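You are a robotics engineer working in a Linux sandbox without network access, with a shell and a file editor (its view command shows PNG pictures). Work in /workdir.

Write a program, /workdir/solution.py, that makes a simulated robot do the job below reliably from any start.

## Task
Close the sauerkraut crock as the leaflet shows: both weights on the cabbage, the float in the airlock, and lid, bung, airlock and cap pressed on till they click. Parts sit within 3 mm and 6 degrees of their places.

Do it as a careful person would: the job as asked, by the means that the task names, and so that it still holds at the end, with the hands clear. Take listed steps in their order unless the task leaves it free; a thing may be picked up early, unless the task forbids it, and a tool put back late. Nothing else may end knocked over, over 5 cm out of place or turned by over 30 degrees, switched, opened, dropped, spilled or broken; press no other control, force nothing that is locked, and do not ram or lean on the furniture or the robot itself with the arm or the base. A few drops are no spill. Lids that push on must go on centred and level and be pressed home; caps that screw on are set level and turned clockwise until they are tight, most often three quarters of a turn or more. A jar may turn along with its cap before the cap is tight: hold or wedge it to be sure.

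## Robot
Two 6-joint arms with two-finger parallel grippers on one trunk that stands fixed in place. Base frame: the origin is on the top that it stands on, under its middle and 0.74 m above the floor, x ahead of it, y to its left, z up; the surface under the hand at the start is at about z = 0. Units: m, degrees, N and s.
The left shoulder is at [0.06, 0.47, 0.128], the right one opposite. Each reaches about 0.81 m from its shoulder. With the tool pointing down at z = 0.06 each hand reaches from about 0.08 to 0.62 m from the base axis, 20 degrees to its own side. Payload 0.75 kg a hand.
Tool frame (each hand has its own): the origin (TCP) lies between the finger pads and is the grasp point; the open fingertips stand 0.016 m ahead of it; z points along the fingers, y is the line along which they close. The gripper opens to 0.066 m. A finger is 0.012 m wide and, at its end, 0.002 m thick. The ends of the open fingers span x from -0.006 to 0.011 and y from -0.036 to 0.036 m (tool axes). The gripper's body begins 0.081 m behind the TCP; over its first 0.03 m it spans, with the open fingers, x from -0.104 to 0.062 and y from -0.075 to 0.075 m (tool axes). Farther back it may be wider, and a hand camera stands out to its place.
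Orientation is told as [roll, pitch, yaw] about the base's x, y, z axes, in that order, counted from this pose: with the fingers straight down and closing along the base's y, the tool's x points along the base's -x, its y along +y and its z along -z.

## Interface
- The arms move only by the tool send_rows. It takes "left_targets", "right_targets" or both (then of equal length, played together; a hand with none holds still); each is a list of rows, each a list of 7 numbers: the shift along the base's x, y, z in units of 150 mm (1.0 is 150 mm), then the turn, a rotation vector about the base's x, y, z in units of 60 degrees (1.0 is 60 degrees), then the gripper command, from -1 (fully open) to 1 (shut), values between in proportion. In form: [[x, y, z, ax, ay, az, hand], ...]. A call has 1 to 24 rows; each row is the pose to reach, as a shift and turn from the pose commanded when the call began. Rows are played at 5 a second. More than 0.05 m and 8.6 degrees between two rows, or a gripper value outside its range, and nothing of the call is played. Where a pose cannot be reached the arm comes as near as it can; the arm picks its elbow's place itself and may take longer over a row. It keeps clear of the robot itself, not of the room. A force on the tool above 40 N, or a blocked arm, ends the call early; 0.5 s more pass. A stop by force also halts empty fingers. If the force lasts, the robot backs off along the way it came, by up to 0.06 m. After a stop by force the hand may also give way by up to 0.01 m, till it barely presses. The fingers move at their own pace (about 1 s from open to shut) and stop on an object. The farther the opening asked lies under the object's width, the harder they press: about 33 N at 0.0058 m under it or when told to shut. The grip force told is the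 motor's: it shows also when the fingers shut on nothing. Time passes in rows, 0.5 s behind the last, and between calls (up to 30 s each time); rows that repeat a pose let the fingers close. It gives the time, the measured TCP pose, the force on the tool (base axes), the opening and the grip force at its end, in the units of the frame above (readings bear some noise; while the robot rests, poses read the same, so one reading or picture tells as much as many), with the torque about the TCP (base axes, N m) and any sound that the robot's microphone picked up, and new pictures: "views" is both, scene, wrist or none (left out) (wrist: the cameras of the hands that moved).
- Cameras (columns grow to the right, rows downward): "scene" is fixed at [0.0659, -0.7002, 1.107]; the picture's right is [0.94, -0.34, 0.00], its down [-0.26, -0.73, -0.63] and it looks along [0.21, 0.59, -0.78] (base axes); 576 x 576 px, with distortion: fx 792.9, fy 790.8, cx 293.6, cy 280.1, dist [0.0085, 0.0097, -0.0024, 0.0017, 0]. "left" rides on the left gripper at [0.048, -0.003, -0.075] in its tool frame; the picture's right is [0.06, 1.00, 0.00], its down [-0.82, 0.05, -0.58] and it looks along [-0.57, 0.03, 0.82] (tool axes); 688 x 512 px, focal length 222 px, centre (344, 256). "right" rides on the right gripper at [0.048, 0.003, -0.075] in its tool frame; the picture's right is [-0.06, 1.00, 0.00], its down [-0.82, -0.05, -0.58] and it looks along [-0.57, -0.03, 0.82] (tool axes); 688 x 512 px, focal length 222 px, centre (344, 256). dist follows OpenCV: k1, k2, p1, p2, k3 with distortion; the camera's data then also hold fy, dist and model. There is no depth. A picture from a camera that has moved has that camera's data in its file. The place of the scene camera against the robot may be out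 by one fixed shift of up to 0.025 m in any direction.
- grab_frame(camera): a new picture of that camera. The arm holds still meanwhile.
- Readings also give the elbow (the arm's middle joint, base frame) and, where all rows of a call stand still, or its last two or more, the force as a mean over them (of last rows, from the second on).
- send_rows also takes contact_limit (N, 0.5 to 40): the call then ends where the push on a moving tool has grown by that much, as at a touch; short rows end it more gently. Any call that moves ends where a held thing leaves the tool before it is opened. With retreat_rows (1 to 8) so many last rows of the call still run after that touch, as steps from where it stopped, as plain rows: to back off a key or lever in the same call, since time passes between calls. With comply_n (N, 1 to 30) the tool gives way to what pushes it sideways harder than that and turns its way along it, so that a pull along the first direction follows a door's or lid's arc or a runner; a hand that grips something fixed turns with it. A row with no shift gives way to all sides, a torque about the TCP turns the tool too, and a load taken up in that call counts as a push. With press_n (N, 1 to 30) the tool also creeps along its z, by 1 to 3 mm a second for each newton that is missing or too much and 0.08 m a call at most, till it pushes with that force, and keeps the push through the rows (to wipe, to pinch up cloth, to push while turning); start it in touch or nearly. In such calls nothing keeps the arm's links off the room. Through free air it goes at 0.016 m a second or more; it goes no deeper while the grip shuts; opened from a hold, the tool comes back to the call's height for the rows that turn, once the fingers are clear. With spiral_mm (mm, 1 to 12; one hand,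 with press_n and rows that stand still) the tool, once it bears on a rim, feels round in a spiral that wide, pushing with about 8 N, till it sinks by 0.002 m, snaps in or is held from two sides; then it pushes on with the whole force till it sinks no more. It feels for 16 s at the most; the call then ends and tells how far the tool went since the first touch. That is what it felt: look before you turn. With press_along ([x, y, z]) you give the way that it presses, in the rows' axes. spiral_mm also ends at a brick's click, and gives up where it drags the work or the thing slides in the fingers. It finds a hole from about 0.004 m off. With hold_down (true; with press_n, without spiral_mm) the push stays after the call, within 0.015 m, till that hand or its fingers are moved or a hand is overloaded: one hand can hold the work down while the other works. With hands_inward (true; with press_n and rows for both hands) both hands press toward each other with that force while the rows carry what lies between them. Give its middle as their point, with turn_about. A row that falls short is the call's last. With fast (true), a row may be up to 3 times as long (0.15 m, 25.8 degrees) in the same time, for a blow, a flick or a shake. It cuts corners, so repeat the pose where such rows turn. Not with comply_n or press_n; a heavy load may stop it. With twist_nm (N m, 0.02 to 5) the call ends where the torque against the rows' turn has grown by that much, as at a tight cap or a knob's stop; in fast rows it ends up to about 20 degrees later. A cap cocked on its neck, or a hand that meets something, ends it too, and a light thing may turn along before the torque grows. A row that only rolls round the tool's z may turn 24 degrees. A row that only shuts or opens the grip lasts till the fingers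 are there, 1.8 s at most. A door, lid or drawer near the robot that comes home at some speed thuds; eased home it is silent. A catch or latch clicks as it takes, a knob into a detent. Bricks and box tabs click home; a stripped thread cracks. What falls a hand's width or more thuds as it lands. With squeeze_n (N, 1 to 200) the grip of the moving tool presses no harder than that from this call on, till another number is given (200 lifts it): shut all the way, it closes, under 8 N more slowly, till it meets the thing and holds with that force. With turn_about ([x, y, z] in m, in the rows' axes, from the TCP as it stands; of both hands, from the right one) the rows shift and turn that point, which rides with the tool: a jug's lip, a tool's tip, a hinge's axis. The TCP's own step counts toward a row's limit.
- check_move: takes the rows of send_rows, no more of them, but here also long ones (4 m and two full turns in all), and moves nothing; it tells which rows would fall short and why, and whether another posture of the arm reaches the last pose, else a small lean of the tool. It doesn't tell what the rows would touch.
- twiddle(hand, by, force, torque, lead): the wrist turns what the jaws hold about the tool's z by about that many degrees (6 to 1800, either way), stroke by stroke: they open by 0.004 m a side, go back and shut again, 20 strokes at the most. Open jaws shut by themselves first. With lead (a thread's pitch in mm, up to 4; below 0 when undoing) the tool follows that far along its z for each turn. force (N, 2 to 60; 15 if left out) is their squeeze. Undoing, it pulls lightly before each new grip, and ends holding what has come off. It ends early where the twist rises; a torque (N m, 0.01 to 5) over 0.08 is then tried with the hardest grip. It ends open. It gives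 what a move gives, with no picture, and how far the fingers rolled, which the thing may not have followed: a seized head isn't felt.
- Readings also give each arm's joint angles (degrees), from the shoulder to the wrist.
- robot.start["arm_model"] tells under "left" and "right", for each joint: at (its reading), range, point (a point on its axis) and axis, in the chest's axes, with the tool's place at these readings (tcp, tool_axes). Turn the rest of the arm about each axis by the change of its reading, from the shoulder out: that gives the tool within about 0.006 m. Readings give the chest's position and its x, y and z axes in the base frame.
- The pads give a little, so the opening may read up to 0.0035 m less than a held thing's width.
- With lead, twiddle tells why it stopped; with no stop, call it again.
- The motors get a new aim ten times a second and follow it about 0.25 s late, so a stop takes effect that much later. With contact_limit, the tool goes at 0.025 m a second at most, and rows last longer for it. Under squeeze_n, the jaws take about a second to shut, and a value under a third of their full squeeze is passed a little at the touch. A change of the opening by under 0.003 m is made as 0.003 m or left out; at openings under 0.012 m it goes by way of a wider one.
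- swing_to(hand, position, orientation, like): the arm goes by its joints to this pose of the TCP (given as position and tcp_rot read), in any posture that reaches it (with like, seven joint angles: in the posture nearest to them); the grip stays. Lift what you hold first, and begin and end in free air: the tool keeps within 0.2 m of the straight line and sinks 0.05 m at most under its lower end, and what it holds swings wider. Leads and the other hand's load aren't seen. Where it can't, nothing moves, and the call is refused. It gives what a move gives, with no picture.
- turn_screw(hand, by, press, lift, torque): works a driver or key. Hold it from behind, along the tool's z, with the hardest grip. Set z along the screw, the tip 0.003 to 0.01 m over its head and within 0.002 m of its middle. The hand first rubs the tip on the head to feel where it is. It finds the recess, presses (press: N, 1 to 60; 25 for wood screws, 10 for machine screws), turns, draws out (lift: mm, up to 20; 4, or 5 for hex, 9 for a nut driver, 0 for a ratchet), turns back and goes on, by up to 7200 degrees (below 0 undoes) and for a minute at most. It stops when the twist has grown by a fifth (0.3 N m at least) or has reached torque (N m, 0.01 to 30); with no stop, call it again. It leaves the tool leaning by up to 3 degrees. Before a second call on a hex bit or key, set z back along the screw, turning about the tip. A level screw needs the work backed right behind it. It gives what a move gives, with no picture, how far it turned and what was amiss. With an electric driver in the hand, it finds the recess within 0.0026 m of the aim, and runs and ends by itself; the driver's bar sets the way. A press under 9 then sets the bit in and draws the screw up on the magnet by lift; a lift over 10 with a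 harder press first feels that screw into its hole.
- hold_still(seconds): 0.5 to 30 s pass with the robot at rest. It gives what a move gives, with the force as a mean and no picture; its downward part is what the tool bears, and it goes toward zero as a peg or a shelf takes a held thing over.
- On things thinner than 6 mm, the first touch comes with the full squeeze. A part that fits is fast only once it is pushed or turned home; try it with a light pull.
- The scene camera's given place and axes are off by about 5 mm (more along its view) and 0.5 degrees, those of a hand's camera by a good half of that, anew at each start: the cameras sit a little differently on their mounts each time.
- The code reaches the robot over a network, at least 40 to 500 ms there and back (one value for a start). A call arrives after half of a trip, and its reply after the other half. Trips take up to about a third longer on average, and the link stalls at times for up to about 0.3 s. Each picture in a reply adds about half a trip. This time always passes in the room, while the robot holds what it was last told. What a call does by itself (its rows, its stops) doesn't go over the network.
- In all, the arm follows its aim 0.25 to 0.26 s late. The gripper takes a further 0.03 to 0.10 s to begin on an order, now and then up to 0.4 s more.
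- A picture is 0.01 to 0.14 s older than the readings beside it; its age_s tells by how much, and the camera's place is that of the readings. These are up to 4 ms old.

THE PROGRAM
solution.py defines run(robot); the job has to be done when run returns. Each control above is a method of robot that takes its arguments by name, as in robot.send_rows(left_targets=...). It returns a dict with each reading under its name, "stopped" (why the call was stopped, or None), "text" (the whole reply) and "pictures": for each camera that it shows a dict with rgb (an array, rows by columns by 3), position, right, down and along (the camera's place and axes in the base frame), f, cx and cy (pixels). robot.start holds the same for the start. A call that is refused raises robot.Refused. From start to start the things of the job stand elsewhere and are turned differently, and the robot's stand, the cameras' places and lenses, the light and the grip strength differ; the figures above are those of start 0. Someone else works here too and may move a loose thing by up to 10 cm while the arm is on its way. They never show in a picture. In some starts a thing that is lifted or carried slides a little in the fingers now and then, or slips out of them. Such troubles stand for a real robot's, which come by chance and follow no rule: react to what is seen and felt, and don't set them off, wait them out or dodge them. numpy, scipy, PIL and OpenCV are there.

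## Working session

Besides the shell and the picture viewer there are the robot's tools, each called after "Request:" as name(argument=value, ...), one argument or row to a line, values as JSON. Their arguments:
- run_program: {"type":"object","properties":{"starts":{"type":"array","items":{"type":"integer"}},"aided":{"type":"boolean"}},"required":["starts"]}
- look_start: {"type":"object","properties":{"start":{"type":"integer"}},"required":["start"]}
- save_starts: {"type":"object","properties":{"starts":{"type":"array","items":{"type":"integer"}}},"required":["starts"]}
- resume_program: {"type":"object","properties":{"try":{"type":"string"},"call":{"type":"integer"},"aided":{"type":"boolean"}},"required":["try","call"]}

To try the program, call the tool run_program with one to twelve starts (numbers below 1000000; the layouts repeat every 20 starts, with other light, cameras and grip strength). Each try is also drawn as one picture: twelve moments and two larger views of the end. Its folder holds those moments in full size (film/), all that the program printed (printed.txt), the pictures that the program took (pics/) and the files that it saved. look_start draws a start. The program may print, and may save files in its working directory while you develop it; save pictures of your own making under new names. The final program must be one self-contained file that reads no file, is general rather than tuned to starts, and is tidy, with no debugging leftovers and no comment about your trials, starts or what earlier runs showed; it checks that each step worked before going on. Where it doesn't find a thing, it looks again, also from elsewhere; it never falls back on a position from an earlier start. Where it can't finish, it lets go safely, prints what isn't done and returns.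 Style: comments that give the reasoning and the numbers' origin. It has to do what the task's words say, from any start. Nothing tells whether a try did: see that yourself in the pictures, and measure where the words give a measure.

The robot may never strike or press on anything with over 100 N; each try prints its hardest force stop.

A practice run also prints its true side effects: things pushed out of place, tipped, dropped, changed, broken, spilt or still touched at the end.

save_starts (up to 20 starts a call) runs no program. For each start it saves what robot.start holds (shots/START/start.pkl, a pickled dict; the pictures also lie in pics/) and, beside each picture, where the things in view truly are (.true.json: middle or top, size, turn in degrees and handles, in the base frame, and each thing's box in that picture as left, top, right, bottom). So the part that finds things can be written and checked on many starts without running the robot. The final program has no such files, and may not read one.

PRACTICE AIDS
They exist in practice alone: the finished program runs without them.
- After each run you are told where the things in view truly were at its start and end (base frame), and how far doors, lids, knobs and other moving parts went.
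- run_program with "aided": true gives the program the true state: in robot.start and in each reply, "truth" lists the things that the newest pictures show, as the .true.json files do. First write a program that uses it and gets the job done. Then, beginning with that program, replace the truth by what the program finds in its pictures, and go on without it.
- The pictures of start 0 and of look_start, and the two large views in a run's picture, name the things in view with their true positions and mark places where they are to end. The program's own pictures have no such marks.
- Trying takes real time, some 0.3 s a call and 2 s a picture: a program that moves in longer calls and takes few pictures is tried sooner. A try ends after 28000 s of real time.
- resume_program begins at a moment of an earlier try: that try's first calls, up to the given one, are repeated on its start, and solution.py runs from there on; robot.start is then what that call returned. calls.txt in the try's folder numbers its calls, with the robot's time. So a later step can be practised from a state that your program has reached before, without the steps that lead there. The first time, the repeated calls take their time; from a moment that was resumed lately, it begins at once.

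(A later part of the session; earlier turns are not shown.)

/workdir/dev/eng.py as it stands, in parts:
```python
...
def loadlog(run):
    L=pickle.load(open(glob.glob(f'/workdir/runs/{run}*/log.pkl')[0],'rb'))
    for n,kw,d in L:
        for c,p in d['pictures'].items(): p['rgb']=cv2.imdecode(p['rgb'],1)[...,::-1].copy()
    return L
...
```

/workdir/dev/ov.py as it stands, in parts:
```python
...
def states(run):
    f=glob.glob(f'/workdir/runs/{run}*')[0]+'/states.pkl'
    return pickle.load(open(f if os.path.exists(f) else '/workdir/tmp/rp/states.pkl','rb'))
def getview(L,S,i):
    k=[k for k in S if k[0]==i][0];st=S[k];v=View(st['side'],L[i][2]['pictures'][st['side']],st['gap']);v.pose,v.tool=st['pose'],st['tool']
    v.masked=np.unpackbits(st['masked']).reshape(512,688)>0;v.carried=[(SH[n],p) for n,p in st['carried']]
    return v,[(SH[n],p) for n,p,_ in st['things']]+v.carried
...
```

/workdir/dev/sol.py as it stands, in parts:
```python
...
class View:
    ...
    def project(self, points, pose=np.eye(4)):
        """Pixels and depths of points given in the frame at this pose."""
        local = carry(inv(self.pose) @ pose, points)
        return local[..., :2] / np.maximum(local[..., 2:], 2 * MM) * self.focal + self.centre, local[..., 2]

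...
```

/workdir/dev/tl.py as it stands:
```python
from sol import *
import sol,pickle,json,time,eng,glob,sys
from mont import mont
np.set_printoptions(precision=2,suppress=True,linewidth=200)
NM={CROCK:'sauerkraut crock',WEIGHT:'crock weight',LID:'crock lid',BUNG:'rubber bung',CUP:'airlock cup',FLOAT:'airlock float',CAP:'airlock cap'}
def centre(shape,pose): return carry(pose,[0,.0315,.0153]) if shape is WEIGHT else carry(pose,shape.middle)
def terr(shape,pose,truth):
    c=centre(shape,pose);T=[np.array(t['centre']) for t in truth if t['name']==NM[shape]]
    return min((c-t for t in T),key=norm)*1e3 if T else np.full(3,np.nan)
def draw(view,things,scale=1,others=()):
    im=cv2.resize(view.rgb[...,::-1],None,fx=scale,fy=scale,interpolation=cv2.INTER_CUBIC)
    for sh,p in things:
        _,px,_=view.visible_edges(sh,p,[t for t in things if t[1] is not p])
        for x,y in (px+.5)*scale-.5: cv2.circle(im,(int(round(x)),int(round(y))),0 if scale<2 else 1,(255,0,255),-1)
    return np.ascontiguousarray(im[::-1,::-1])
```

```bash
cd /workdir/dev; grep -n "press\|look" ../runs/027_start305/detail.txt | sed -n '/\[4[0-9][0-9]\]/p' | cut -c1-150 | head -20; grep -B3 "take float" ../runs/027_start305/detail.txt | cut -c1-120 | head -8; python3 ov.py 027_start305 442r,454r,461r,478r 4 3 260 180 420 400
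```

```text
134:[411] t838 look l gap 66.0 | crock err[ 0.6 -2.4 -0.2] tilt 0.2/0 sup 0.88
136:[415] t852 look l gap 50.2 | float err[ 1.6 -3.2  0.1] tilt 1.1/0 sup 0.89
137:[417] t853 look l gap 50.2 | float err[ 1.6 -3.3  0.1] tilt 1.1/0 sup 0.93
139:[425] t865 look l gap 22.1 | held float err[ 1.2 -3.7 -0.5] tilt 0.9/0 sup 0.97 slid [-0.1 -0.1 -0. ]mm [ 0.   0.2 -0. ]deg
146:[440] t900 look l gap 49.8 | float err[ 0.8 -2.5 -0.4] tilt 90.1/90 sup 0.77
147:[442] t902 look l gap 49.8 | float err[ 0.5 -2.3 -0.1] tilt 90.2/90 sup 0.8
149:[450] t914 look l gap 22.4 | held float err[-3.1  0.9  1. ] tilt 89.5/90 sup 0.94 slid [-0.   0.1 -0. ]mm [ 0.1 -0.1  0. ]deg
151:[454] t928 look l gap 22.4 | crock err[ 0.5 -2.7 -0.5] tilt 0.3/0 sup 0.87 | held float err[-1.  -3.   5.1] tilt 0.6/179 sup 0.96 slid [ 0.6 -0.1 
153:[461] t936 look l gap 22.1 | crock err[ 0.6 -2.8 -0.5] tilt 0.3/0 sup 0.92 | held float err[-0.7 -2.7  5.8] tilt 0.7/179 sup 0.92 slid [0.1 0.  0.
156:[478] t965 look l gap 66.0 | float err[  5.   -3.9 -32.1] tilt 0.0/168 sup None
     press [-0.2  0.4 -1.6]mm [ 0.3 -0.8 -0.3]deg F[-1.9  7.6 22. ] gap 35.6
     press [-0.2  0.6 -1.7]mm [ 0.2 -0.6 -0.3]deg F[-0.5  2.6  3.6] gap 35.6
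[411] t838 look l gap 66.0 | crock err[ 0.6 -2.4 -0.2] tilt 0.2/0 sup 0.88
== take float left  3.2 lean 23 at [414. 244.  18.] to [214. -31. 206.]
--
DROP float at [278.  15. 286.] tilt 1
Setback: the left arm was stopped: the held thing left the tool
   found [433..436] float level [342.  66.  11.] err[ 1.3 -2.6 -0.7] tilt 90.0/90
```

View /workdir/tmp/m.png

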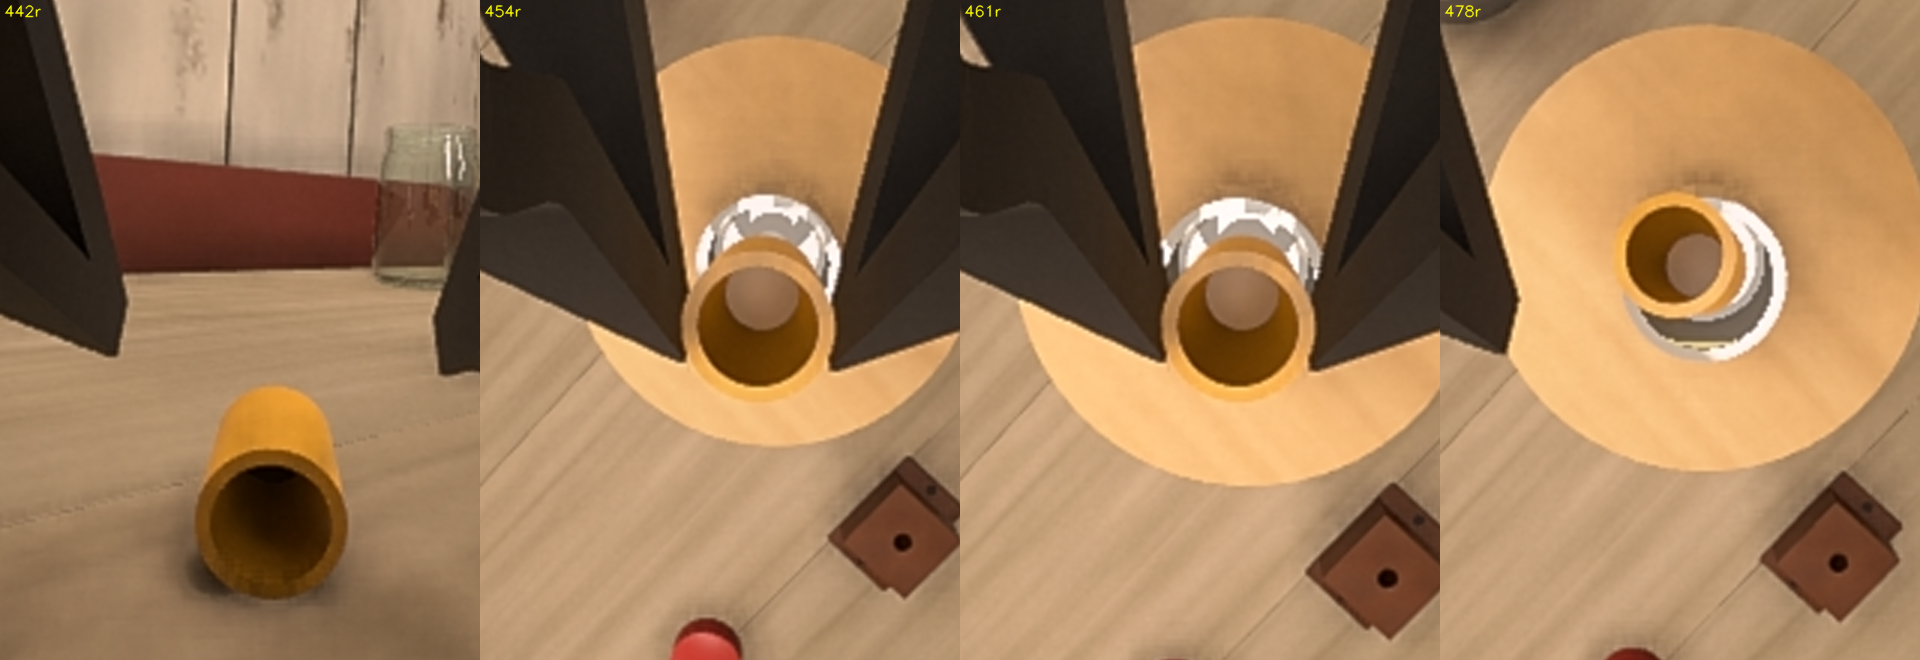

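```bash
cd /workdir/dev; cat > u5.py <<'E'
from sn import *
import ov
ims=[]
for run,i in (('027_start305',411),('027_start300',352)):
    L=eng.loadlog(run);S=ov.states(run);v,th=ov.getview(L,S,i);cr=[p for s,p in th if s.name=='crock'][0]
    G=np.moveaxis(np.mgrid[-.025:.025:.0001,-.025:.025:.0001,0:1],0,-1)[:,:,0]+Z*.222
    px,_=v.project(G,cr);im=cv2.remap(v.rgb,px[...,0].astype('f4'),px[...,1].astype('f4'),cv2.INTER_CUBIC)[...,::-1].copy()
    for r in (50,60,70): 
        for a in np.arange(0,6.3,.4): cv2.circle(im,(int(250+r*np.cos(a)),int(250+r*np.sin(a))),1,(255,0,255),-1)
    ims.append(im)
cv2.imwrite('/workdir/tmp/m.png',np.hstack(ims))
E
python3 u5.py
```

```text
(no output)
```

View /workdir/tmp/m.png

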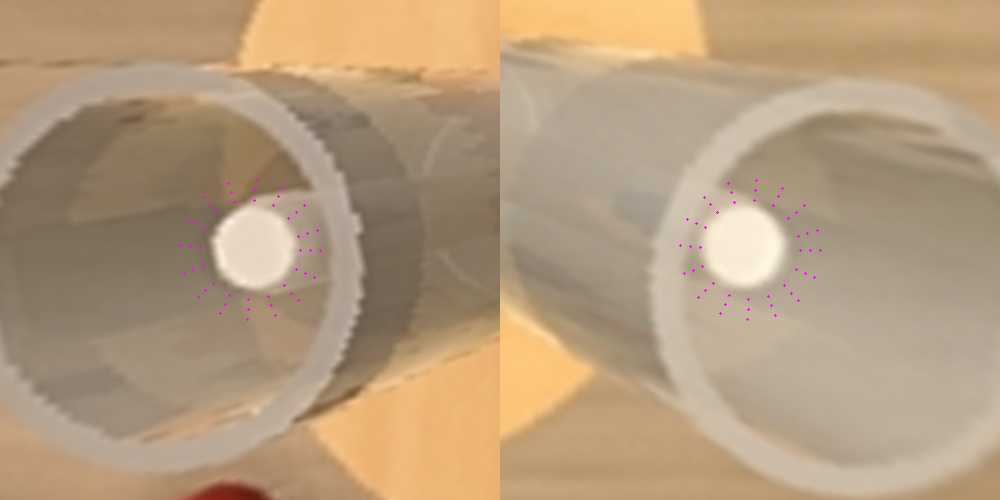

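```bash
cd /workdir/dev; ls; wc -l src/*; cat build.sh; cat src/10_geometry.py src/20_shapes.py
```

```text
a1.py
a2.py
a3.py
build.sh
c1.py
c2.py
c3.py
d1.py
d2.py
d3.py
d4.py
e1.py
e2.py
e3.py
e4.py
e5.py
e6.py
e7.py
e8.py
ed.py
eng.py
f1.py
f2.py
h1.py
h2.py
h3.py
hh.py
j1.py
j2.py
j3.py
j4.py
k1.py
k2.py
k3.py
k4.py
k5.py
k6.py
k7.py
k8.py
kin.py
kin0.py
lf.py
lg.sh
m1.py
m2.py
m3.py
m4.py
m5.py
m6.py
mont.py
ov.py
p1.py
plot.py
r1.py
r2.py
r3.py
replay.py
rp2.py
s1.py
s2.py
sn.py
sol.py
src
src_v1
src_v2
src_v3
src_v4
src_v5
sv.py
t1.py
t2.py
t3.py
t4.py
t5.py
t6.py
t7.py
t8.py
tl.py
u1.py
u2.py
u3.py
u4.py
u5.py
w_drop.py
w_e3.py
w_e4.py
w_e5.py
w_e6.py
w_log.py
wend.py
wl.py
wl2.py
wt.py
xlib.py
xlib2.py
z1.py
z2.py
  201 src/10_geometry.py
  184 src/20_shapes.py
  279 src/30_vision.py
  293 src/40_world.py
  189 src/50_arm.py
  168 src/60_plan.py
  528 src/70_job.py
 1842 total
#!/bin/bash
cd /workdir/dev; cat src/*.py > sol.py
if [ "$1" = final ]; then cp sol.py ../solution.py; elif [ -n "$1" ]; then cat sol.py "$@" > ../solution.py; fi
import copy
import itertools
from collections import Counter, namedtuple

import cv2
import numpy as np
from scipy import ndimage
from scipy.optimize import lsq_linear
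from scipy.spatial.transform import Rotation

# ---------------------------------------------------------------------------
# Poses: 4x4 matrices, in metres and radians.  Most helpers take whole arrays.
# ---------------------------------------------------------------------------
MM = 0.001
DEG = np.pi / 180
X, Y, Z = np.eye(3)
inv = np.linalg.inv
norm = np.linalg.norm


def shift(offset):
    offset = np.asarray(offset, float)
    pose = np.broadcast_to(np.eye(4), offset.shape[:-1] + (4, 4)).copy()
    pose[..., :3, 3] = offset
    return pose


def turn(axis, angle):
    """Rotation about the x, y or z axis (0, 1, 2)."""
    angle = np.asarray(angle, float)
    pose = shift(np.zeros(angle.shape + (3,)))
    i, j = (axis + 1) % 3, (axis + 2) % 3
    pose[..., i, i] = pose[..., j, j] = np.cos(angle)
    pose[..., j, i] = np.sin(angle)
    pose[..., i, j] = -np.sin(angle)
    return pose


def from_twist(twist):
    """Pose from six numbers: a shift and a rotation vector."""
    pose = shift(twist[..., :3])
    pose[..., :3, :3] = Rotation.from_rotvec(twist[..., 3:]).as_matrix()
    return pose


def to_twist(pose):
    return np.concatenate([pose[..., :3, 3], Rotation.from_matrix(pose[..., :3, :3]).as_rotvec()], -1)


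def between(start, end):
    """Shift and turn from one pose to another, both along the base's axes."""
    step = shift(end[..., :3, 3] - start[..., :3, 3])
    step[..., :3, :3] = end[..., :3, :3] @ np.swapaxes(start[..., :3, :3], -1, -2)
    return to_twist(step)


def nudged(pose, twist):
    """The pose shifted and turned about its own origin, along the base's axes."""
    result = shift(pose[..., :3, 3] + twist[..., :3])
    result[..., :3, :3] = Rotation.from_rotvec(twist[..., 3:]).as_matrix() @ pose[..., :3, :3]
    return result


def carry(pose, points):
    return np.asarray(points) @ np.swapaxes(pose[..., :3, :3], -1, -2) + (
        pose[..., None, :3, 3] if pose.ndim > 2 else pose[:3, 3])


def raised(pose, height):
    return shift(Z * height) @ pose


def axes_pose(axes, position):
    """Pose from rounded axes (columns), made square again."""
    u, _, vt = np.linalg.svd(axes)
    pose = shift(position)
    pose[:3, :3] = u @ vt
    return pose


def lean_of(pose):
    """Angle between a pose's z axis and the vertical."""
    return np.arccos(np.clip(pose[..., 2, 2], -1, 1))


def wrapped(angle):
    return (angle + np.pi) % (2 * np.pi) - np.pi


# ---------------------------------------------------------------------------
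# The arms.  Link lengths are those of robot.start["arm_model"] turned back to
# zero readings, where the arm points straight up.  Here q holds the six moving
# joints, with signs chosen so that both arms obey the same formulas.
# ---------------------------------------------------------------------------
SIDES = ("left", "right")
SHOULDER = {"left": np.array([0.06, 0.47, 0.128]), "right": np.array([0.06, -0.47, 0.128])}
UPPER_ARM = np.array([0.0595, 0.0, 0.3])
FOREARM = 0.3
HAND_LENGTH = 0.1998
FULL_REACH = norm(UPPER_ARM) + FOREARM
# The back of the elbow as a ball: how far up the upper arm it is, and its radius.
ELBOW_BACK = (0.29, 0.05)
# The joint ranges less a few degrees for sag and zero errors; the wrist's pitch
# also stays off 0, where the two roll joints line up.
Q_LOW = np.array([-168, -60, 5, -168, 14, -168]) * DEG
Q_HIGH = np.array([168, 68, 170, 168, 122, 168]) * DEG
TOOL_DOWN = turn(1, np.pi)
# The hand cameras in the tool frame, as the interface gives them (right, down, along).
CAMERA_MOUNT = {
    "left": axes_pose([[0.0601, -0.8166, -0.574], [0.9982, 0.0492, 0.0345], [0, -0.575, 0.8181]],
                      [0.0476, -0.0029, -0.0751]),
    "right": axes_pose([[-0.0601, -0.8166, -0.574], [0.9982, -0.0492, -0.0345], [0, -0.575, 0.8181]],
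                       [0.0476, 0.0029, -0.0751])}


def links(side, q):
    """The frame after each of the six joints."""
    q = np.moveaxis(np.asarray(q), -1, 0)
    frames = [shift(SHOULDER[side]) @ turn(2, q[0])]
    frames.append(frames[-1] @ turn(1, q[1]))
    frames.append(frames[-1] @ shift(UPPER_ARM) @ turn(1, q[2]))
    frames.append(frames[-1] @ shift(Z * FOREARM) @ turn(2, q[3]))
    frames.append(frames[-1] @ turn(1, q[4]))
    frames.append(frames[-1] @ turn(2, q[5]))
    return frames


def forward(side, q):
    return links(side, q)[-1] @ shift(Z * HAND_LENGTH)


def jacobian(side, q, point):
    """Shift of a point on the hand, and the hand's turn, for each joint (..., 6, 6)."""
    columns = []
    for frame, k in zip(links(side, q), (2, 1, 1, 2, 1, 2)):
        axis = frame[..., :3, k]
        columns.append(np.concatenate([np.cross(axis, point - frame[..., :3, 3]), axis], -1))
    return np.stack(columns, -1)


def inverse(side, tool, longest=FULL_REACH):
    """Elbow-up joint angles for tool poses, and how far the wrist is from the shoulder.

    Where that is more than the longest span allowed, the wrist stops short."""
    wrist = tool[..., :3, 3] - HAND_LENGTH * tool[..., :3, 2] - SHOULDER[side]
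    span = norm(wrist, axis=-1)
    upper, bend, used = norm(UPPER_ARM), np.arctan2(UPPER_ARM[0], UPPER_ARM[2]), np.minimum(span, longest)
    at_shoulder = np.arccos(np.clip((upper**2 + used**2 - FOREARM**2) / (2 * upper * used), -1, 1))
    at_elbow = np.arccos(np.clip((upper**2 + FOREARM**2 - used**2) / (2 * upper * FOREARM), -1, 1))
    waist = np.arctan2(wrist[..., 1], wrist[..., 0])
    shoulder = np.arccos(wrist[..., 2] / span) - at_shoulder - bend
    elbow = np.pi - at_elbow + bend
    rest = turn(1, -shoulder - elbow) @ turn(2, -waist) @ tool
    return np.stack([waist, shoulder, elbow, np.arctan2(rest[..., 1, 2], rest[..., 0, 2]), lean_of(rest),
                     np.arctan2(rest[..., 2, 1], -rest[..., 2, 0])], -1), span


def aimed(position, heading, lean):
    """Tool pose with level jaws; it leans towards the heading, with the camera on the low side."""
    return shift(position) @ turn(2, heading) @ turn(1, -np.asarray(lean)) @ TOOL_DOWN


# The fingers, measured in the hand cameras' pictures.  Their ends are 11 mm wide
# and toe in, so they bear on a thing just behind the tips, a little off the TCP.
FINGER_TIP = 0.0162
FINGER_MIDDLE = np.array([0.0037, -0.001, 0.0])
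OPEN_GAP = 0.066


def on_fingers(points, gap):
    """Points given as (x, outwards from the pad, z, ...), placed on both fingers."""
    both = []
    for sign in (-1, 1):
        placed = np.array(points, float)
        placed[:, 1] = sign * (placed[:, 1] + gap / 2) + FINGER_MIDDLE[1]
        both.append(placed)
    return both


def hand_balls(gap):
    """Balls (x, y, z, radius) that fill the hand, in the tool frame; the first four are the tips."""
    tips = on_fingers([(0.0005, 0.002, 0.0137, 0.0025), (0.007, 0.002, 0.0137, 0.0025)], gap)
    fingers = on_fingers([(-0.002, 0.005, 0.002, 0.005), (0.008, 0.005, 0.002, 0.005),
                          (-0.005, 0.009, -0.014, 0.008), (0.009, 0.009, -0.014, 0.008),
                          (-0.01, 0.014, -0.035, 0.011), (0.013, 0.014, -0.035, 0.011),
                          (-0.016, 0.017, -0.06, 0.015), (0.018, 0.017, -0.06, 0.015)], gap)
    rail = [(x, y, -0.097, 0.021) for x in (-0.015, 0.015) for y in (-0.06, -0.03, 0, 0.03, 0.06)]
    cameras = [(0.053, 0, -0.089, 0.014), (-0.052, 0, -0.13, 0.018)]
    cameras += [(-0.084, y, -0.122, 0.025) for y in (-0.008, 0.008)]
    wrist = [(0, 0, -0.135, 0.032), (0, 0, -0.17, 0.036), (0, 0, -0.205, 0.042)]
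    return np.vstack(tips + fingers + [rail, cameras, wrist])


def arm_balls(side, q, gap):
    """Centres and radii of the balls that fill the hand, the forearm and the elbow."""
    frames = links(side, q)
    hand = hand_balls(gap)
    forearm = np.outer(np.linspace(0, 0.25, 6), Z)
    centres = [carry(frames[-1] @ shift(Z * HAND_LENGTH), hand[:, :3]), carry(frames[2], forearm),
               carry(frames[1], np.outer([ELBOW_BACK[0], 0.2], Z))]
    return np.concatenate(centres, -2), np.r_[hand[:, 3], 0.055, 0.04, 0.03, 0.03, 0.035, 0.04, ELBOW_BACK[1], 0.035]


# ---------------------------------------------------------------------------
# The parts.  All sizes are in mm, measured by fitting these models to
# hand-camera pictures.  A part's frame has z up as it sits on the crock, with
# the origin under its axis.
# ---------------------------------------------------------------------------
def arc(radius, height, start=0.0, end=2 * np.pi):
    """Points along a level circle, and the step from each to the next."""
    count = int((end - start) / (2 * np.pi) * (24 + 900 * radius))
    step = (end - start) / count
    angle = start + (np.arange(count) + 0.5) * step
    points = np.c_[radius * np.cos(angle), radius * np.sin(angle), np.full(count, height)]
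    return points, np.cross(Z, points) * step


def segment(start, end):
    """Points about 3 mm apart along a line, and the step from each to the next."""
    start, end = np.asarray(start, float), np.asarray(end, float)
    count = 2 + int(norm(end - start) / (3 * MM))
    step = (end - start) / count
    return start + (np.arange(count)[:, None] + 0.5) * step, np.tile(step, (count, 1))


def joined(curves):
    return tuple(np.vstack(each) for each in zip(*curves))


def box_distance(*beyond):
    """Signed distance to a box, from how far a point lies beyond it along each axis."""
    outside = np.sqrt(sum(np.maximum(each, 0) ** 2 for each in beyond))
    return outside + np.minimum(np.maximum.reduce(beyond), 0)


class Turned:
    """A round part, made of tubes (inner radius, outer radius, bottom, top).

    rings are its circular edges (radius, height), barrels the walls whose
    outline shows (radius, bottom, top)."""
    round = True

    def __init__(self, name, colour, tubes, rings, barrels):
        self.name, self.colour = name, colour
        self.tubes = np.array(tubes, float) * MM
        self.rings = [arc(radius * MM, height * MM) for radius, height in rings]
        self.barrels = np.array(barrels, float) * MM
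        self.pieces = [np.vstack([arc(outer, low)[0], arc(outer, high)[0]]) for _, outer, low, high in self.tubes]
        self.radius, self.height = self.tubes[:, 1].max(), self.tubes[:, 3].max()
        self.middle = Z * self.height / 2

    def edges(self, eye):
        curves = list(self.rings)
        for radius, low, high in self.barrels:
            spread = np.arccos(min(1.0, radius / max(norm(eye[:2]), MM)))
            for angle in np.arctan2(eye[1], eye[0]) + np.array([-spread, spread]):
                foot = radius * np.array([np.cos(angle), np.sin(angle), 0])
                curves.append(segment(foot + Z * low, foot + Z * high))
        return joined(curves)

    def distance(self, points):
        r, z = np.hypot(points[..., 0], points[..., 1]), points[..., 2]
        return np.minimum.reduce([
            box_distance(np.maximum(r - outer, inner - r) if inner else r - outer, np.maximum(z - high, low - z))
            for inner, outer, low, high in self.tubes])

    def topped(self, other, height):
        """This shape with another one fast on its axis, at this height."""
        both = copy.copy(self)
        both.tubes = np.vstack([self.tubes, other.tubes + [0, 0, height, height]])
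        both.barrels = np.vstack([self.barrels, other.barrels + [0, height, height]])
        both.rings = self.rings + [(points + Z * height, steps) for points, steps in other.rings]
        both.pieces = self.pieces + [piece + Z * height for piece in other.pieces]
        both.height = height + other.height
        both.middle = Z * both.height / 2
        return both


class HalfDisc:
    """A weight: half a disc on the +y side of its frame, with a bar along x to hold it by."""
    name, colour, round = "weight", "clay", False
    radius, flat, thickness, taper, height = 61.8 * MM, 1.5 * MM, 15 * MM, 1.2 * MM, 31 * MM
    bar_length, bar_width, bar_y = 46 * MM, 12 * MM, 26.3 * MM
    middle = np.array([0, bar_y, thickness / 2])

    def __init__(self):
        curves = []
        for inset, height in ((self.taper, 0), (0, self.thickness)):
            radius, flat = self.radius - inset, self.flat + inset
            cut = np.arcsin(flat / radius)
            curves += [arc(radius, height, cut, np.pi - cut), segment([-radius, flat, height], [radius, flat, height])]
        self.points, self.steps = joined(curves)
        bar = itertools.product(np.array([-0.5, 0.5]) * self.bar_length,
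                                np.array([-0.5, 0.5]) * self.bar_width + self.bar_y, (self.thickness, self.height))
        self.pieces = [self.points, np.array(list(bar))]

    def edges(self, eye):
        """The disc's outline only: soft shadows blur the bar's edges and those between two faces."""
        outwards = np.cross(self.steps, Z) / norm(self.steps, axis=1, keepdims=True) - Z * self.taper / self.thickness
        wall_shows = ((eye - self.points) * outwards).sum(1) > 0
        face_shows = (eye[2] > self.points[:, 2]) == (self.points[:, 2] > 0)
        return self.points[wall_shows != face_shows], self.steps[wall_shows != face_shows]

    def distance(self, points):
        x, y, z = np.moveaxis(points, -1, 0)
        inset = self.taper * np.clip(1 - z / self.thickness, 0, 1)
        disc = box_distance(np.hypot(x, y) - self.radius + inset, self.flat + inset - y, np.maximum(z - self.thickness, -z))
        bar = box_distance(abs(x) - self.bar_length / 2, abs(y - self.bar_y) - self.bar_width / 2,
                           np.maximum(z - self.height, -z))
        return np.minimum(disc, bar)


class Fingers:
    """The straight edges of the open fingers, in the tool frame."""
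    round = False
    LINES = [(-0.0027, 0.0003, 0.012), (-0.02, 0.0051, -0.035),
             (0.0098, 0.0022, 0.012), (0.0153, 0.0143, -0.015),
             (-0.001, 0.0, FINGER_TIP), (0.0085, 0.0, FINGER_TIP)]

    def __init__(self, gap):
        self.curves = joined([segment(*ends) for finger in on_fingers(self.LINES, gap)
                              for ends in finger.reshape(-1, 2, 3)])

    def edges(self, eye):
        return self.curves


RIM, CABBAGE = 135 * MM, 98 * MM
CROCK = Turned("crock", "green", tubes=[(64, 78, 124.6, 135), (64, 74, 8, 130), (0, 74, 8, 98), (0, 71, 0, 20)],
               rings=[(78, 135.1), (63.9, 135.1), (78, 124.6), (64, 98), (74.1, 112.8), (74.1, 108.2), (74.1, 8)],
               barrels=[(74.1, 25, 100)])
WEIGHT = HalfDisc()
LID = Turned("lid", "wood", tubes=[(14, 78, 8, 20), (14, 23, 10, 36), (14, 63, 0, 18)],
             rings=[(78, 20.1), (78, 8), (23, 36), (14, 36.1), (23, 20.1)], barrels=[(23, 22, 35)])
BUNG = Turned("bung", "black", tubes=[(6, 18, 14, 26), (6, 12.5, 0, 24)],
              rings=[(17.5, 25.8), (17.9, 14.2), (6, 26), (12.2, 0.3)], barrels=[(17.9, 15, 25)])
CUP = Turned("airlock", "pale", tubes=[(15.7, 18.5, 22, 77), (0, 18.5, 22, 25), (0, 4.7, 0, 24)],
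             rings=[(18.3, 77), (18.3, 22), (3.2, 0.2)], barrels=[(18.3, 24, 75), (4.7, 5, 20)])
BARREL = Z * CUP.tubes[0, 2:].mean()  # the middle of the airlock's wide part
FLOAT = Turned("float", "amber", tubes=[(0, 11.4, 0, 35.8)],
               rings=[(10.8, 36), (11.3, 0.3)], barrels=[(11.4, 2, 34)])
CAP = Turned("cap", "red", tubes=[(0, 21.8, 0, 15.8)],
             rings=[(21.7, 15.7), (21.8, 0.4)], barrels=[(21.8, 2, 14)])


def resting(shape, tipped):
    """The part on the table, its middle over the origin, tipped about y by this angle."""
    pose = turn(1, tipped) @ shift(-shape.middle)
    return raised(pose, -carry(pose, np.vstack(shape.pieces))[:, 2].min())


# How each part can lie.  The first way is the usual one; the others follow a fall.
UPRIGHT, LYING, UPSIDE_DOWN = 0.0, np.pi / 2, np.pi
RESTS = {shape: [resting(shape, angle) for angle in angles] for shape, angles in {
    CROCK: [UPRIGHT], WEIGHT: [UPRIGHT], LID: [UPRIGHT], BUNG: [UPRIGHT, UPSIDE_DOWN, LYING],
    CUP: [LYING, UPSIDE_DOWN], FLOAT: [UPRIGHT, UPSIDE_DOWN, LYING], CAP: [UPRIGHT, UPSIDE_DOWN, LYING]}.items()}
# These have the same outline either way up; only trying them on tells which end is open.
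ALIKE_AT_BOTH_ENDS = (FLOAT, CAP)


def lies(pose):
    return abs(pose[2, 2]) < 0.7


def upturned(pose):
    return pose[2, 2] < -0.7


def end_for_end(pose, pivot):
    """The pose turned over about a point of the part."""
    return pose @ shift(pivot) @ turn(0, np.pi) @ shift(-pivot)


def yaw_of(pose):
    """The way that a lying part's axis points, or else its x axis."""
    return np.arctan2(*pose[1::-1, 2 if lies(pose) else 0])


def levelled(shape, pose, rests):
    """The nearest of these ways of resting, slid and turned on its floor to where the pose is."""
    middle = carry(pose, shape.middle)
    rest = min(rests, key=lambda rest: abs(lean_of(rest) - lean_of(pose))
               + 10 * abs(carry(rest, shape.middle)[2] - middle[2]))
    return (shift(middle * [1, 1, 0]) @ turn(2, yaw_of(pose) - yaw_of(rest))
            @ shift(carry(rest, shape.middle) * [-1, -1, 0]) @ rest)
```

```bash
cd /workdir/dev; cat src/30_vision.py
```

```text
# ---------------------------------------------------------------------------
# Seeing.  Colour proposes a part; its model's edges, fitted to the picture,
# tell whether it is one and where it is, to a fraction of a pixel.
# ---------------------------------------------------------------------------
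# Colours as ranges of log(R/G), log(G/B) and log brightness, each less the
# table's, which takes out the camera's colour cast and exposure.
COLOURS = {"table": ((-0.045, 0.055), (-0.075, 0.08), (-0.75, 0.45)),
           "green": ((-0.25, -0.055), (0.0, 0.5), (-0.7, 1)),
           "wood": ((0.055, 0.17), (0.07, 0.45), (-0.6, 1)),
           "clay": ((0.17, 0.46), (-0.05, 0.42), (-1.6, 0.3)),
           "amber": ((0.05, 0.5), (0.5, 4), (-1.5, 1)),
           "red": ((0.42, 3), (-0.5, 0.45), (-2, 0.5)),
           "black": ((-0.3, 0.1), (-0.5, 0.1), (-4, -0.62)),
           "pale": ((-0.4, -0.04), (-0.6, -0.07), (-0.45, 1.5))}
# The outline of a finger and its carriage, as (x, outwards from the pad, z).
FINGER_HULL = [(-0.002, 0, 0.0165), (0.0098, 0, 0.0165), (0.0155, 0.0145, -0.015), (-0.029, 0.007, -0.06),
               (0.031, 0.006, -0.057), (0.031, 0.027, -0.055), (-0.025, 0.007, -0.082), (-0.025, 0.03, -0.082),
               (0.02, 0.007, -0.074), (0.02, 0.03, -0.074)]

# pose is the best guess; unbiased is what the picture alone says, as sure as its
# information matrix; support is the share of the edge points in sight (seen) that fit.
Fit = namedtuple("Fit", "pose unbiased information support seen")


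class View:
    """One picture of a hand camera.  pose is the camera's, by the latest calibration."""

    def __init__(self, side, picture, gap):
        self.side, self.gap = side, gap
        self.rgb = np.ascontiguousarray(picture["rgb"])
        self.focal = picture["f"]
        self.centre = np.array([picture["cx"], picture["cy"]]) - 0.5
        self.size = np.array(self.rgb.shape[1::-1])
        self.pose = axes_pose(np.array([picture[key] for key in ("right", "down", "along")]).T, picture["position"])
        self.read_tool = self.pose @ inv(CAMERA_MOUNT[side])
        self.q = inverse(side, self.read_tool)[0]
        self.tool = self.read_tool
        self.tint = np.zeros(3, np.float32)
        self.masked = np.zeros(self.rgb.shape[:2], bool)
        self.carried = []  # (shape, pose) of what the hands hold

    def mask_robot(self, centres, radii):
        """Leave out this hand's fingers, and the balls that fill the other arm."""
        mask = self.silhouette(on_fingers(FINGER_HULL, self.gap), self.tool).astype(np.uint8)
        mask[-50:] = 1  # the rail that the fingers run on
        for pixel, depth, radius in zip(*self.project(centres), radii):
            if depth > 1.5 * radius and norm(pixel - self.centre) < 600:
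                cv2.circle(mask, pixel.astype(int), int(1.3 * self.focal * radius / depth), 1, -1)
        self.masked = cv2.dilate(mask, np.ones((7, 7))) > 0

    def project(self, points, pose=np.eye(4)):
        """Pixels and depths of points given in the frame at this pose."""
        local = carry(inv(self.pose) @ pose, points)
        return local[..., :2] / np.maximum(local[..., 2:], 2 * MM) * self.focal + self.centre, local[..., 2]

    def rays(self, pixels):
        flat = (np.asarray(pixels, float) - self.centre) / self.focal
        return np.concatenate([flat, np.ones(flat.shape[:-1] + (1,))], -1) @ self.pose[:3, :3].T

    def on_level(self, pixels, height):
        """Where the rays through these pixels meet a level plane (far off, if they don't)."""
        rays = self.rays(pixels)
        return self.pose[:3, 3] + rays * ((height - self.pose[2, 3]) / np.minimum(rays[..., 2:], -0.02))

    def sample(self, layer, pixels, outside):
        """Values of a picture-sized array at these pixels."""
        index = np.rint(pixels).astype(int)
        inside = ((index >= 3) & (index < self.size - 3)).all(-1)
        index = np.clip(index, 0, self.size - 1)
        values = layer[index[..., 1], index[..., 0]]
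        values[~inside] = outside
        return values

    def shades(self):
        """The picture in the terms of COLOURS, and for each channel where it is at its ceiling."""
        smooth = cv2.GaussianBlur(self.rgb.astype(np.float32), (0, 0), 1.0)
        logs = np.log(smooth + 4)
        return np.dstack([logs[..., 0] - logs[..., 1], logs[..., 1] - logs[..., 2], logs.mean(2)]), smooth > 247

    def coloured(self, colour):
        low, high = np.array(COLOURS[colour]).T + self.tint
        shades, glare = self.shades()
        if colour in ("wood", "amber"):
            # These are brighter than the table, and glare cuts off their red first, then their green.
            shades = np.where(glare & [True, True, False], np.clip(low, shades, shades + 0.3), shades)
        return ((shades >= low) & (shades <= high)).all(-1) & ~self.masked

    def silhouette(self, pieces, pose):
        mask = np.zeros(self.rgb.shape[:2], np.uint8)
        for piece in pieces:
            pixels, depth = self.project(piece, pose)
            if (depth > 0).sum() > 2:
                corners = np.rint(np.clip(pixels[depth > 0], -4000, 4000) * 8).astype(np.int32)
                cv2.fillConvexPoly(mask, cv2.convexHull(corners), 1, shift=3)
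        return mask > 0

    def hidden(self, points, things):
        """Which of these points lie behind one of the things, given as (shape, pose)."""
        rays = self.pose[:3, 3] - points
        length = norm(rays, axis=1, keepdims=True)
        steps = np.r_[np.arange(0.7, 10, 1.0), np.arange(10, 330, 3.0)] * MM
        samples = points[:, None] + (rays / length)[:, None] * np.minimum(steps, length)[..., None]
        hidden = np.zeros(len(points), bool)
        for shape, pose in things:
            local = carry(inv(pose), samples)
            near = (abs(local - shape.middle) < max(shape.radius, shape.height / 2) + 2 * MM).all(-1)
            hidden[np.nonzero(near)[0][shape.distance(local[near]) < -0.35 * MM]] = True
        return hidden

    def visible_edges(self, shape, pose, others):
        """Model points in sight, their pixels and their steps along the edge in pixels."""
        points, steps = shape.edges(carry(inv(pose), self.pose[:3, 3]))
        pixels, depth = self.project(points, pose)
        # The camera is between the fingers, so they never hide what is held between them.
        held = (abs(carry(inv(self.tool) @ pose, points)[:, 1] - FINGER_MIDDLE[1]) < self.gap / 2 + 2 * MM) & (depth < 0.14)
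        keep = (depth > 0.02) & (held | ~self.sample(self.masked, pixels, True)) & (abs(pixels - self.centre) < self.centre - 3).all(1)
        if others is not None:
            keep[keep] = ~self.hidden(carry(pose, points[keep]), [(shape, pose), *others])
        along = self.project(points + steps * 0.01, pose)[0] - pixels
        return points[keep], pixels[keep], along[keep] * 100

    def in_sight(self, shape, pose, others):
        """The length of a thing's edges that shows, in pixels."""
        return norm(self.visible_edges(shape, pose, others)[2], axis=1).sum()

    def profiles(self, pixels, tangents, reach):
        """Offsets across each edge, half a pixel apart, and the colour contrast at each."""
        normals = tangents[:, ::-1] * [-1, 1]
        offsets = np.arange(-reach - 3, reach + 3.1, 0.5)
        total = 0
        for along in (-1, 0, 1):
            at = (pixels + along * tangents)[:, None] + offsets[:, None] * normals[:, None]
            total = total + cv2.remap(self.rgb, at.astype(np.float32), None, cv2.INTER_LINEAR,
                                      borderMode=cv2.BORDER_REPLICATE).astype(np.float32)
        return offsets, norm(ndimage.gaussian_filter1d(total / 3, 1.2, axis=1, order=1), axis=2) * 2

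    def nearest_edges(self, pixels, tangents, reach):
        """Offset to the best edge across each model point, and whether it stands out of the grain."""
        offsets, contrast = self.profiles(pixels, tangents, reach)
        middle = contrast[:, 1:-1]
        peak = (middle >= contrast[:, 2:]) & (middle > contrast[:, :-2]) & (abs(offsets[1:-1]) <= reach)
        merit = np.minimum(middle, 25) * peak * np.exp(-0.5 * (offsets[1:-1] / (0.6 * reach)) ** 2)
        best, rows = merit.argmax(1) + 1, np.arange(len(pixels))
        before, top, after = (contrast[rows, best + k] for k in (-1, 0, 1))
        vertex = 0.25 * (before - after) / np.minimum(before - 2 * top + after, -1e-6)
        return offsets[best] + np.clip(vertex, -0.5, 0.5), (top > 5) & peak[rows, best - 1]

    def best_slide(self, pixels, tangents, reach):
        """The shift of the whole model that lays it on the most contrast, as offsets across its edges."""
        offsets, contrast = self.profiles(pixels, tangents, reach)
        contrast = ndimage.gaussian_filter1d(np.minimum(contrast, 15), 1.5, axis=1)
        grid = np.arange(-reach, reach + 0.1, 1.0)
        slides = np.stack(np.meshgrid(grid, grid), -1).reshape(-1, 2)
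        slides = slides[norm(slides, axis=1) <= reach]
        across = slides @ (tangents[:, ::-1] * [-1, 1]).T
        merit = contrast[np.arange(len(pixels)), np.rint((across - offsets[0]) * 2).astype(int)].mean(1)
        return across[(merit * (1 - 0.15 * (norm(slides, axis=1) / reach) ** 2)).argmax()]


def belief(pose, frame, shifts, turns):
    """Information matrix, in the part's frame, for these spreads along the axes of another frame."""
    local = inv(frame) @ pose
    change = np.kron(np.eye(2), local[:3, :3])
    change[:3, 3:] = np.cross(local[:3, 3], local[:3, :3].T).T
    return change.T @ np.diag(1 / np.r_[np.ones(3) * shifts, np.ones(3) * turns] ** 2) @ change


VAGUE = belief(np.eye(4), np.eye(4), 0.02, 10 * DEG)


def fit(view, shape, guess, prior, others=(), slide=0):
    """The pose near the guess at which the shape's edges lie on the picture's; None if out of sight.

    slide is how many pixels the guess may be off.  others are the things that may hide the shape."""
    pose = guess
    for reach in ([slide] if slide else []) + [5, 3.5, 2.5, 2]:
        points, pixels, steps = view.visible_edges(shape, pose, others)
        if len(points) < 12:
            return None
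        spacing = norm(steps, axis=1) + 1e-9
        tangents = steps / spacing[:, None]
        if slide:
            offsets, found = view.best_slide(pixels, tangents, int(reach)), np.ones(len(points), bool)
            slide, reach = 0, 1000
        else:
            offsets, found = view.nearest_edges(pixels, tangents, reach)
        normals = tangents[:, ::-1] * [-1, 1]
        targets = pixels + offsets[:, None] * normals
        # An edge is placed to about 0.4 px; points under 3 px apart share that error.
        share = np.minimum(spacing / 3, 1)
        for _ in range(3):
            pixels, depth = view.project(points, pose)
            misses = ((pixels - targets) * normals).sum(1)
            pull = np.c_[normals * view.focal, -(normals * (pixels - view.centre)).sum(1)] / depth[:, None]
            pull = pull @ view.pose[:3, :3].T @ pose[:3, :3]
            rows = np.c_[pull, np.cross(points, pull) * [1, 1, not shape.round]]
            weights = found * share / 0.4**2 / (1 + (misses / (reach / 4)) ** 2)
            information = rows.T @ (rows * weights[:, None])
            gradient = rows.T @ (weights * misses)
            unbiased = pose @ from_twist(-np.linalg.solve(information + VAGUE, gradient))
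            pose = pose @ from_twist(-np.linalg.solve(information + prior,
                                                      gradient + prior @ to_twist(inv(guess) @ pose)))
    return Fit(pose, unbiased, information, np.average(found & (abs(misses) < 1), weights=share), share.sum())


def painted(view, shape, pose):
    """Where a part's own colour should show.  For the crock that is the cabbage seen through its mouth."""
    if shape is CROCK:
        mouth, cabbage = (view.silhouette([arc(64 * MM, height)[0]], pose) for height in (RIM, CABBAGE))
        return mouth & cabbage & ~view.masked
    return view.silhouette(shape.pieces, pose) & ~view.masked


def centred(view, shape, pose, pixel, height):
    """The pose slid sideways until the middle of what shows of it, at about this height, is at the pixel."""
    moments = cv2.moments(painted(view, shape, pose).astype(np.uint8))
    if not moments["m00"]:
        return pose
    middle = np.array([moments["m10"], moments["m01"]]) / moments["m00"]
    return shift((view.on_level(pixel, height) - view.on_level(middle, height)) * [1, 1, 0]) @ pose


def stem_evidence(view, pose):
    """Pale points less other points where the airlock's stem would stick out, if it lay at this pose."""
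    pixels = view.project(np.outer(np.arange(4, 19) * MM, Z), pose)[0]
    covered = cv2.dilate(view.silhouette(CUP.pieces[:1], pose).astype(np.uint8), np.ones((5, 5))) > 0
    free = ~view.sample(covered | view.masked, pixels, True)
    return (2 * view.sample(view.coloured(CUP.colour), pixels, False) - 1)[free].sum()


def overlap(first, second):
    return np.count_nonzero(first & second) / max(np.count_nonzero(first | second), 1)


def on_table(points):
    """Within the arms' reach and ahead of the robot."""
    return (points[..., 0] > -0.02) & (points[..., 0] < 0.85) & (abs(points[..., 1]) < 0.66)


def detect(view, shape, rests, others, slack):
    """The parts of this shape that the picture shows, as (merit, Fit), the best first.

    slack is how far the camera may be from its calibrated pose, as (shift, turn)."""
    mask = view.coloured(shape.colour)
    if shape is CROCK:
        mask |= view.coloured(WEIGHT.colour)  # the weights may cover the cabbage
    mask = cv2.morphologyEx(mask.astype(np.uint8), cv2.MORPH_CLOSE, np.ones((3, 3)))
    count, labels, stats, centroids = cv2.connectedComponentsWithStats(mask)
    finds = []
    for label in np.flatnonzero(stats[1:, cv2.CC_STAT_AREA] > 50) + 1:
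        blob = ndimage.binary_fill_holes(labels == label) if shape in (LID, CUP, BUNG) else labels == label
        tries = []
        for rest in rests:
            height = (RIM + CABBAGE) / 2 if shape is CROCK else carry(rest, shape.middle)[2]
            place = view.on_level(centroids[label], height) * [1, 1, 0]
            if not on_table(place) or norm(place - view.pose[:3, 3]) > 0.62:
                continue
            if not 0.3 < blob.sum() / max(painted(view, shape, shift(place) @ rest).sum(), 1) < 2:
                continue
            yaws = [0] if shape.round and abs(rest[2, 2]) > 0.99 else np.arange(0, 360, 12) * DEG
            poses = [centred(view, shape, pose, centroids[label], height)
                     for pose in shift(place) @ turn(2, yaws) @ rest]
            merits = np.array([overlap(blob, painted(view, shape, pose)) for pose in poses])
            # The best turn and its opposite: an outline hardly tells them apart.
            tries += [poses[(merits.argmax() + k) % len(yaws)] for k in {0, len(yaws) // 2}
                      if merits.max() > 0.4]
        results = []
        for guess in tries:
            prior = belief(guess, shift(carry(guess, shape.middle)), (0.03, 0.03, slack[0]), (slack[1], slack[1], 0.3))
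            result = fit(view, shape, guess, prior, others, slide=4 + 0.2 * np.sqrt(blob.sum()))
            if result and result.seen > 12:
                match = overlap(blob, painted(view, shape, result.pose))
                if match > 0.62 and result.support > 0.5:
                    results.append((match + result.support, result))
        if results:
            finds.append(max(results, key=lambda each: each[0]))
    return sorted(finds, key=lambda each: -each[0])
```

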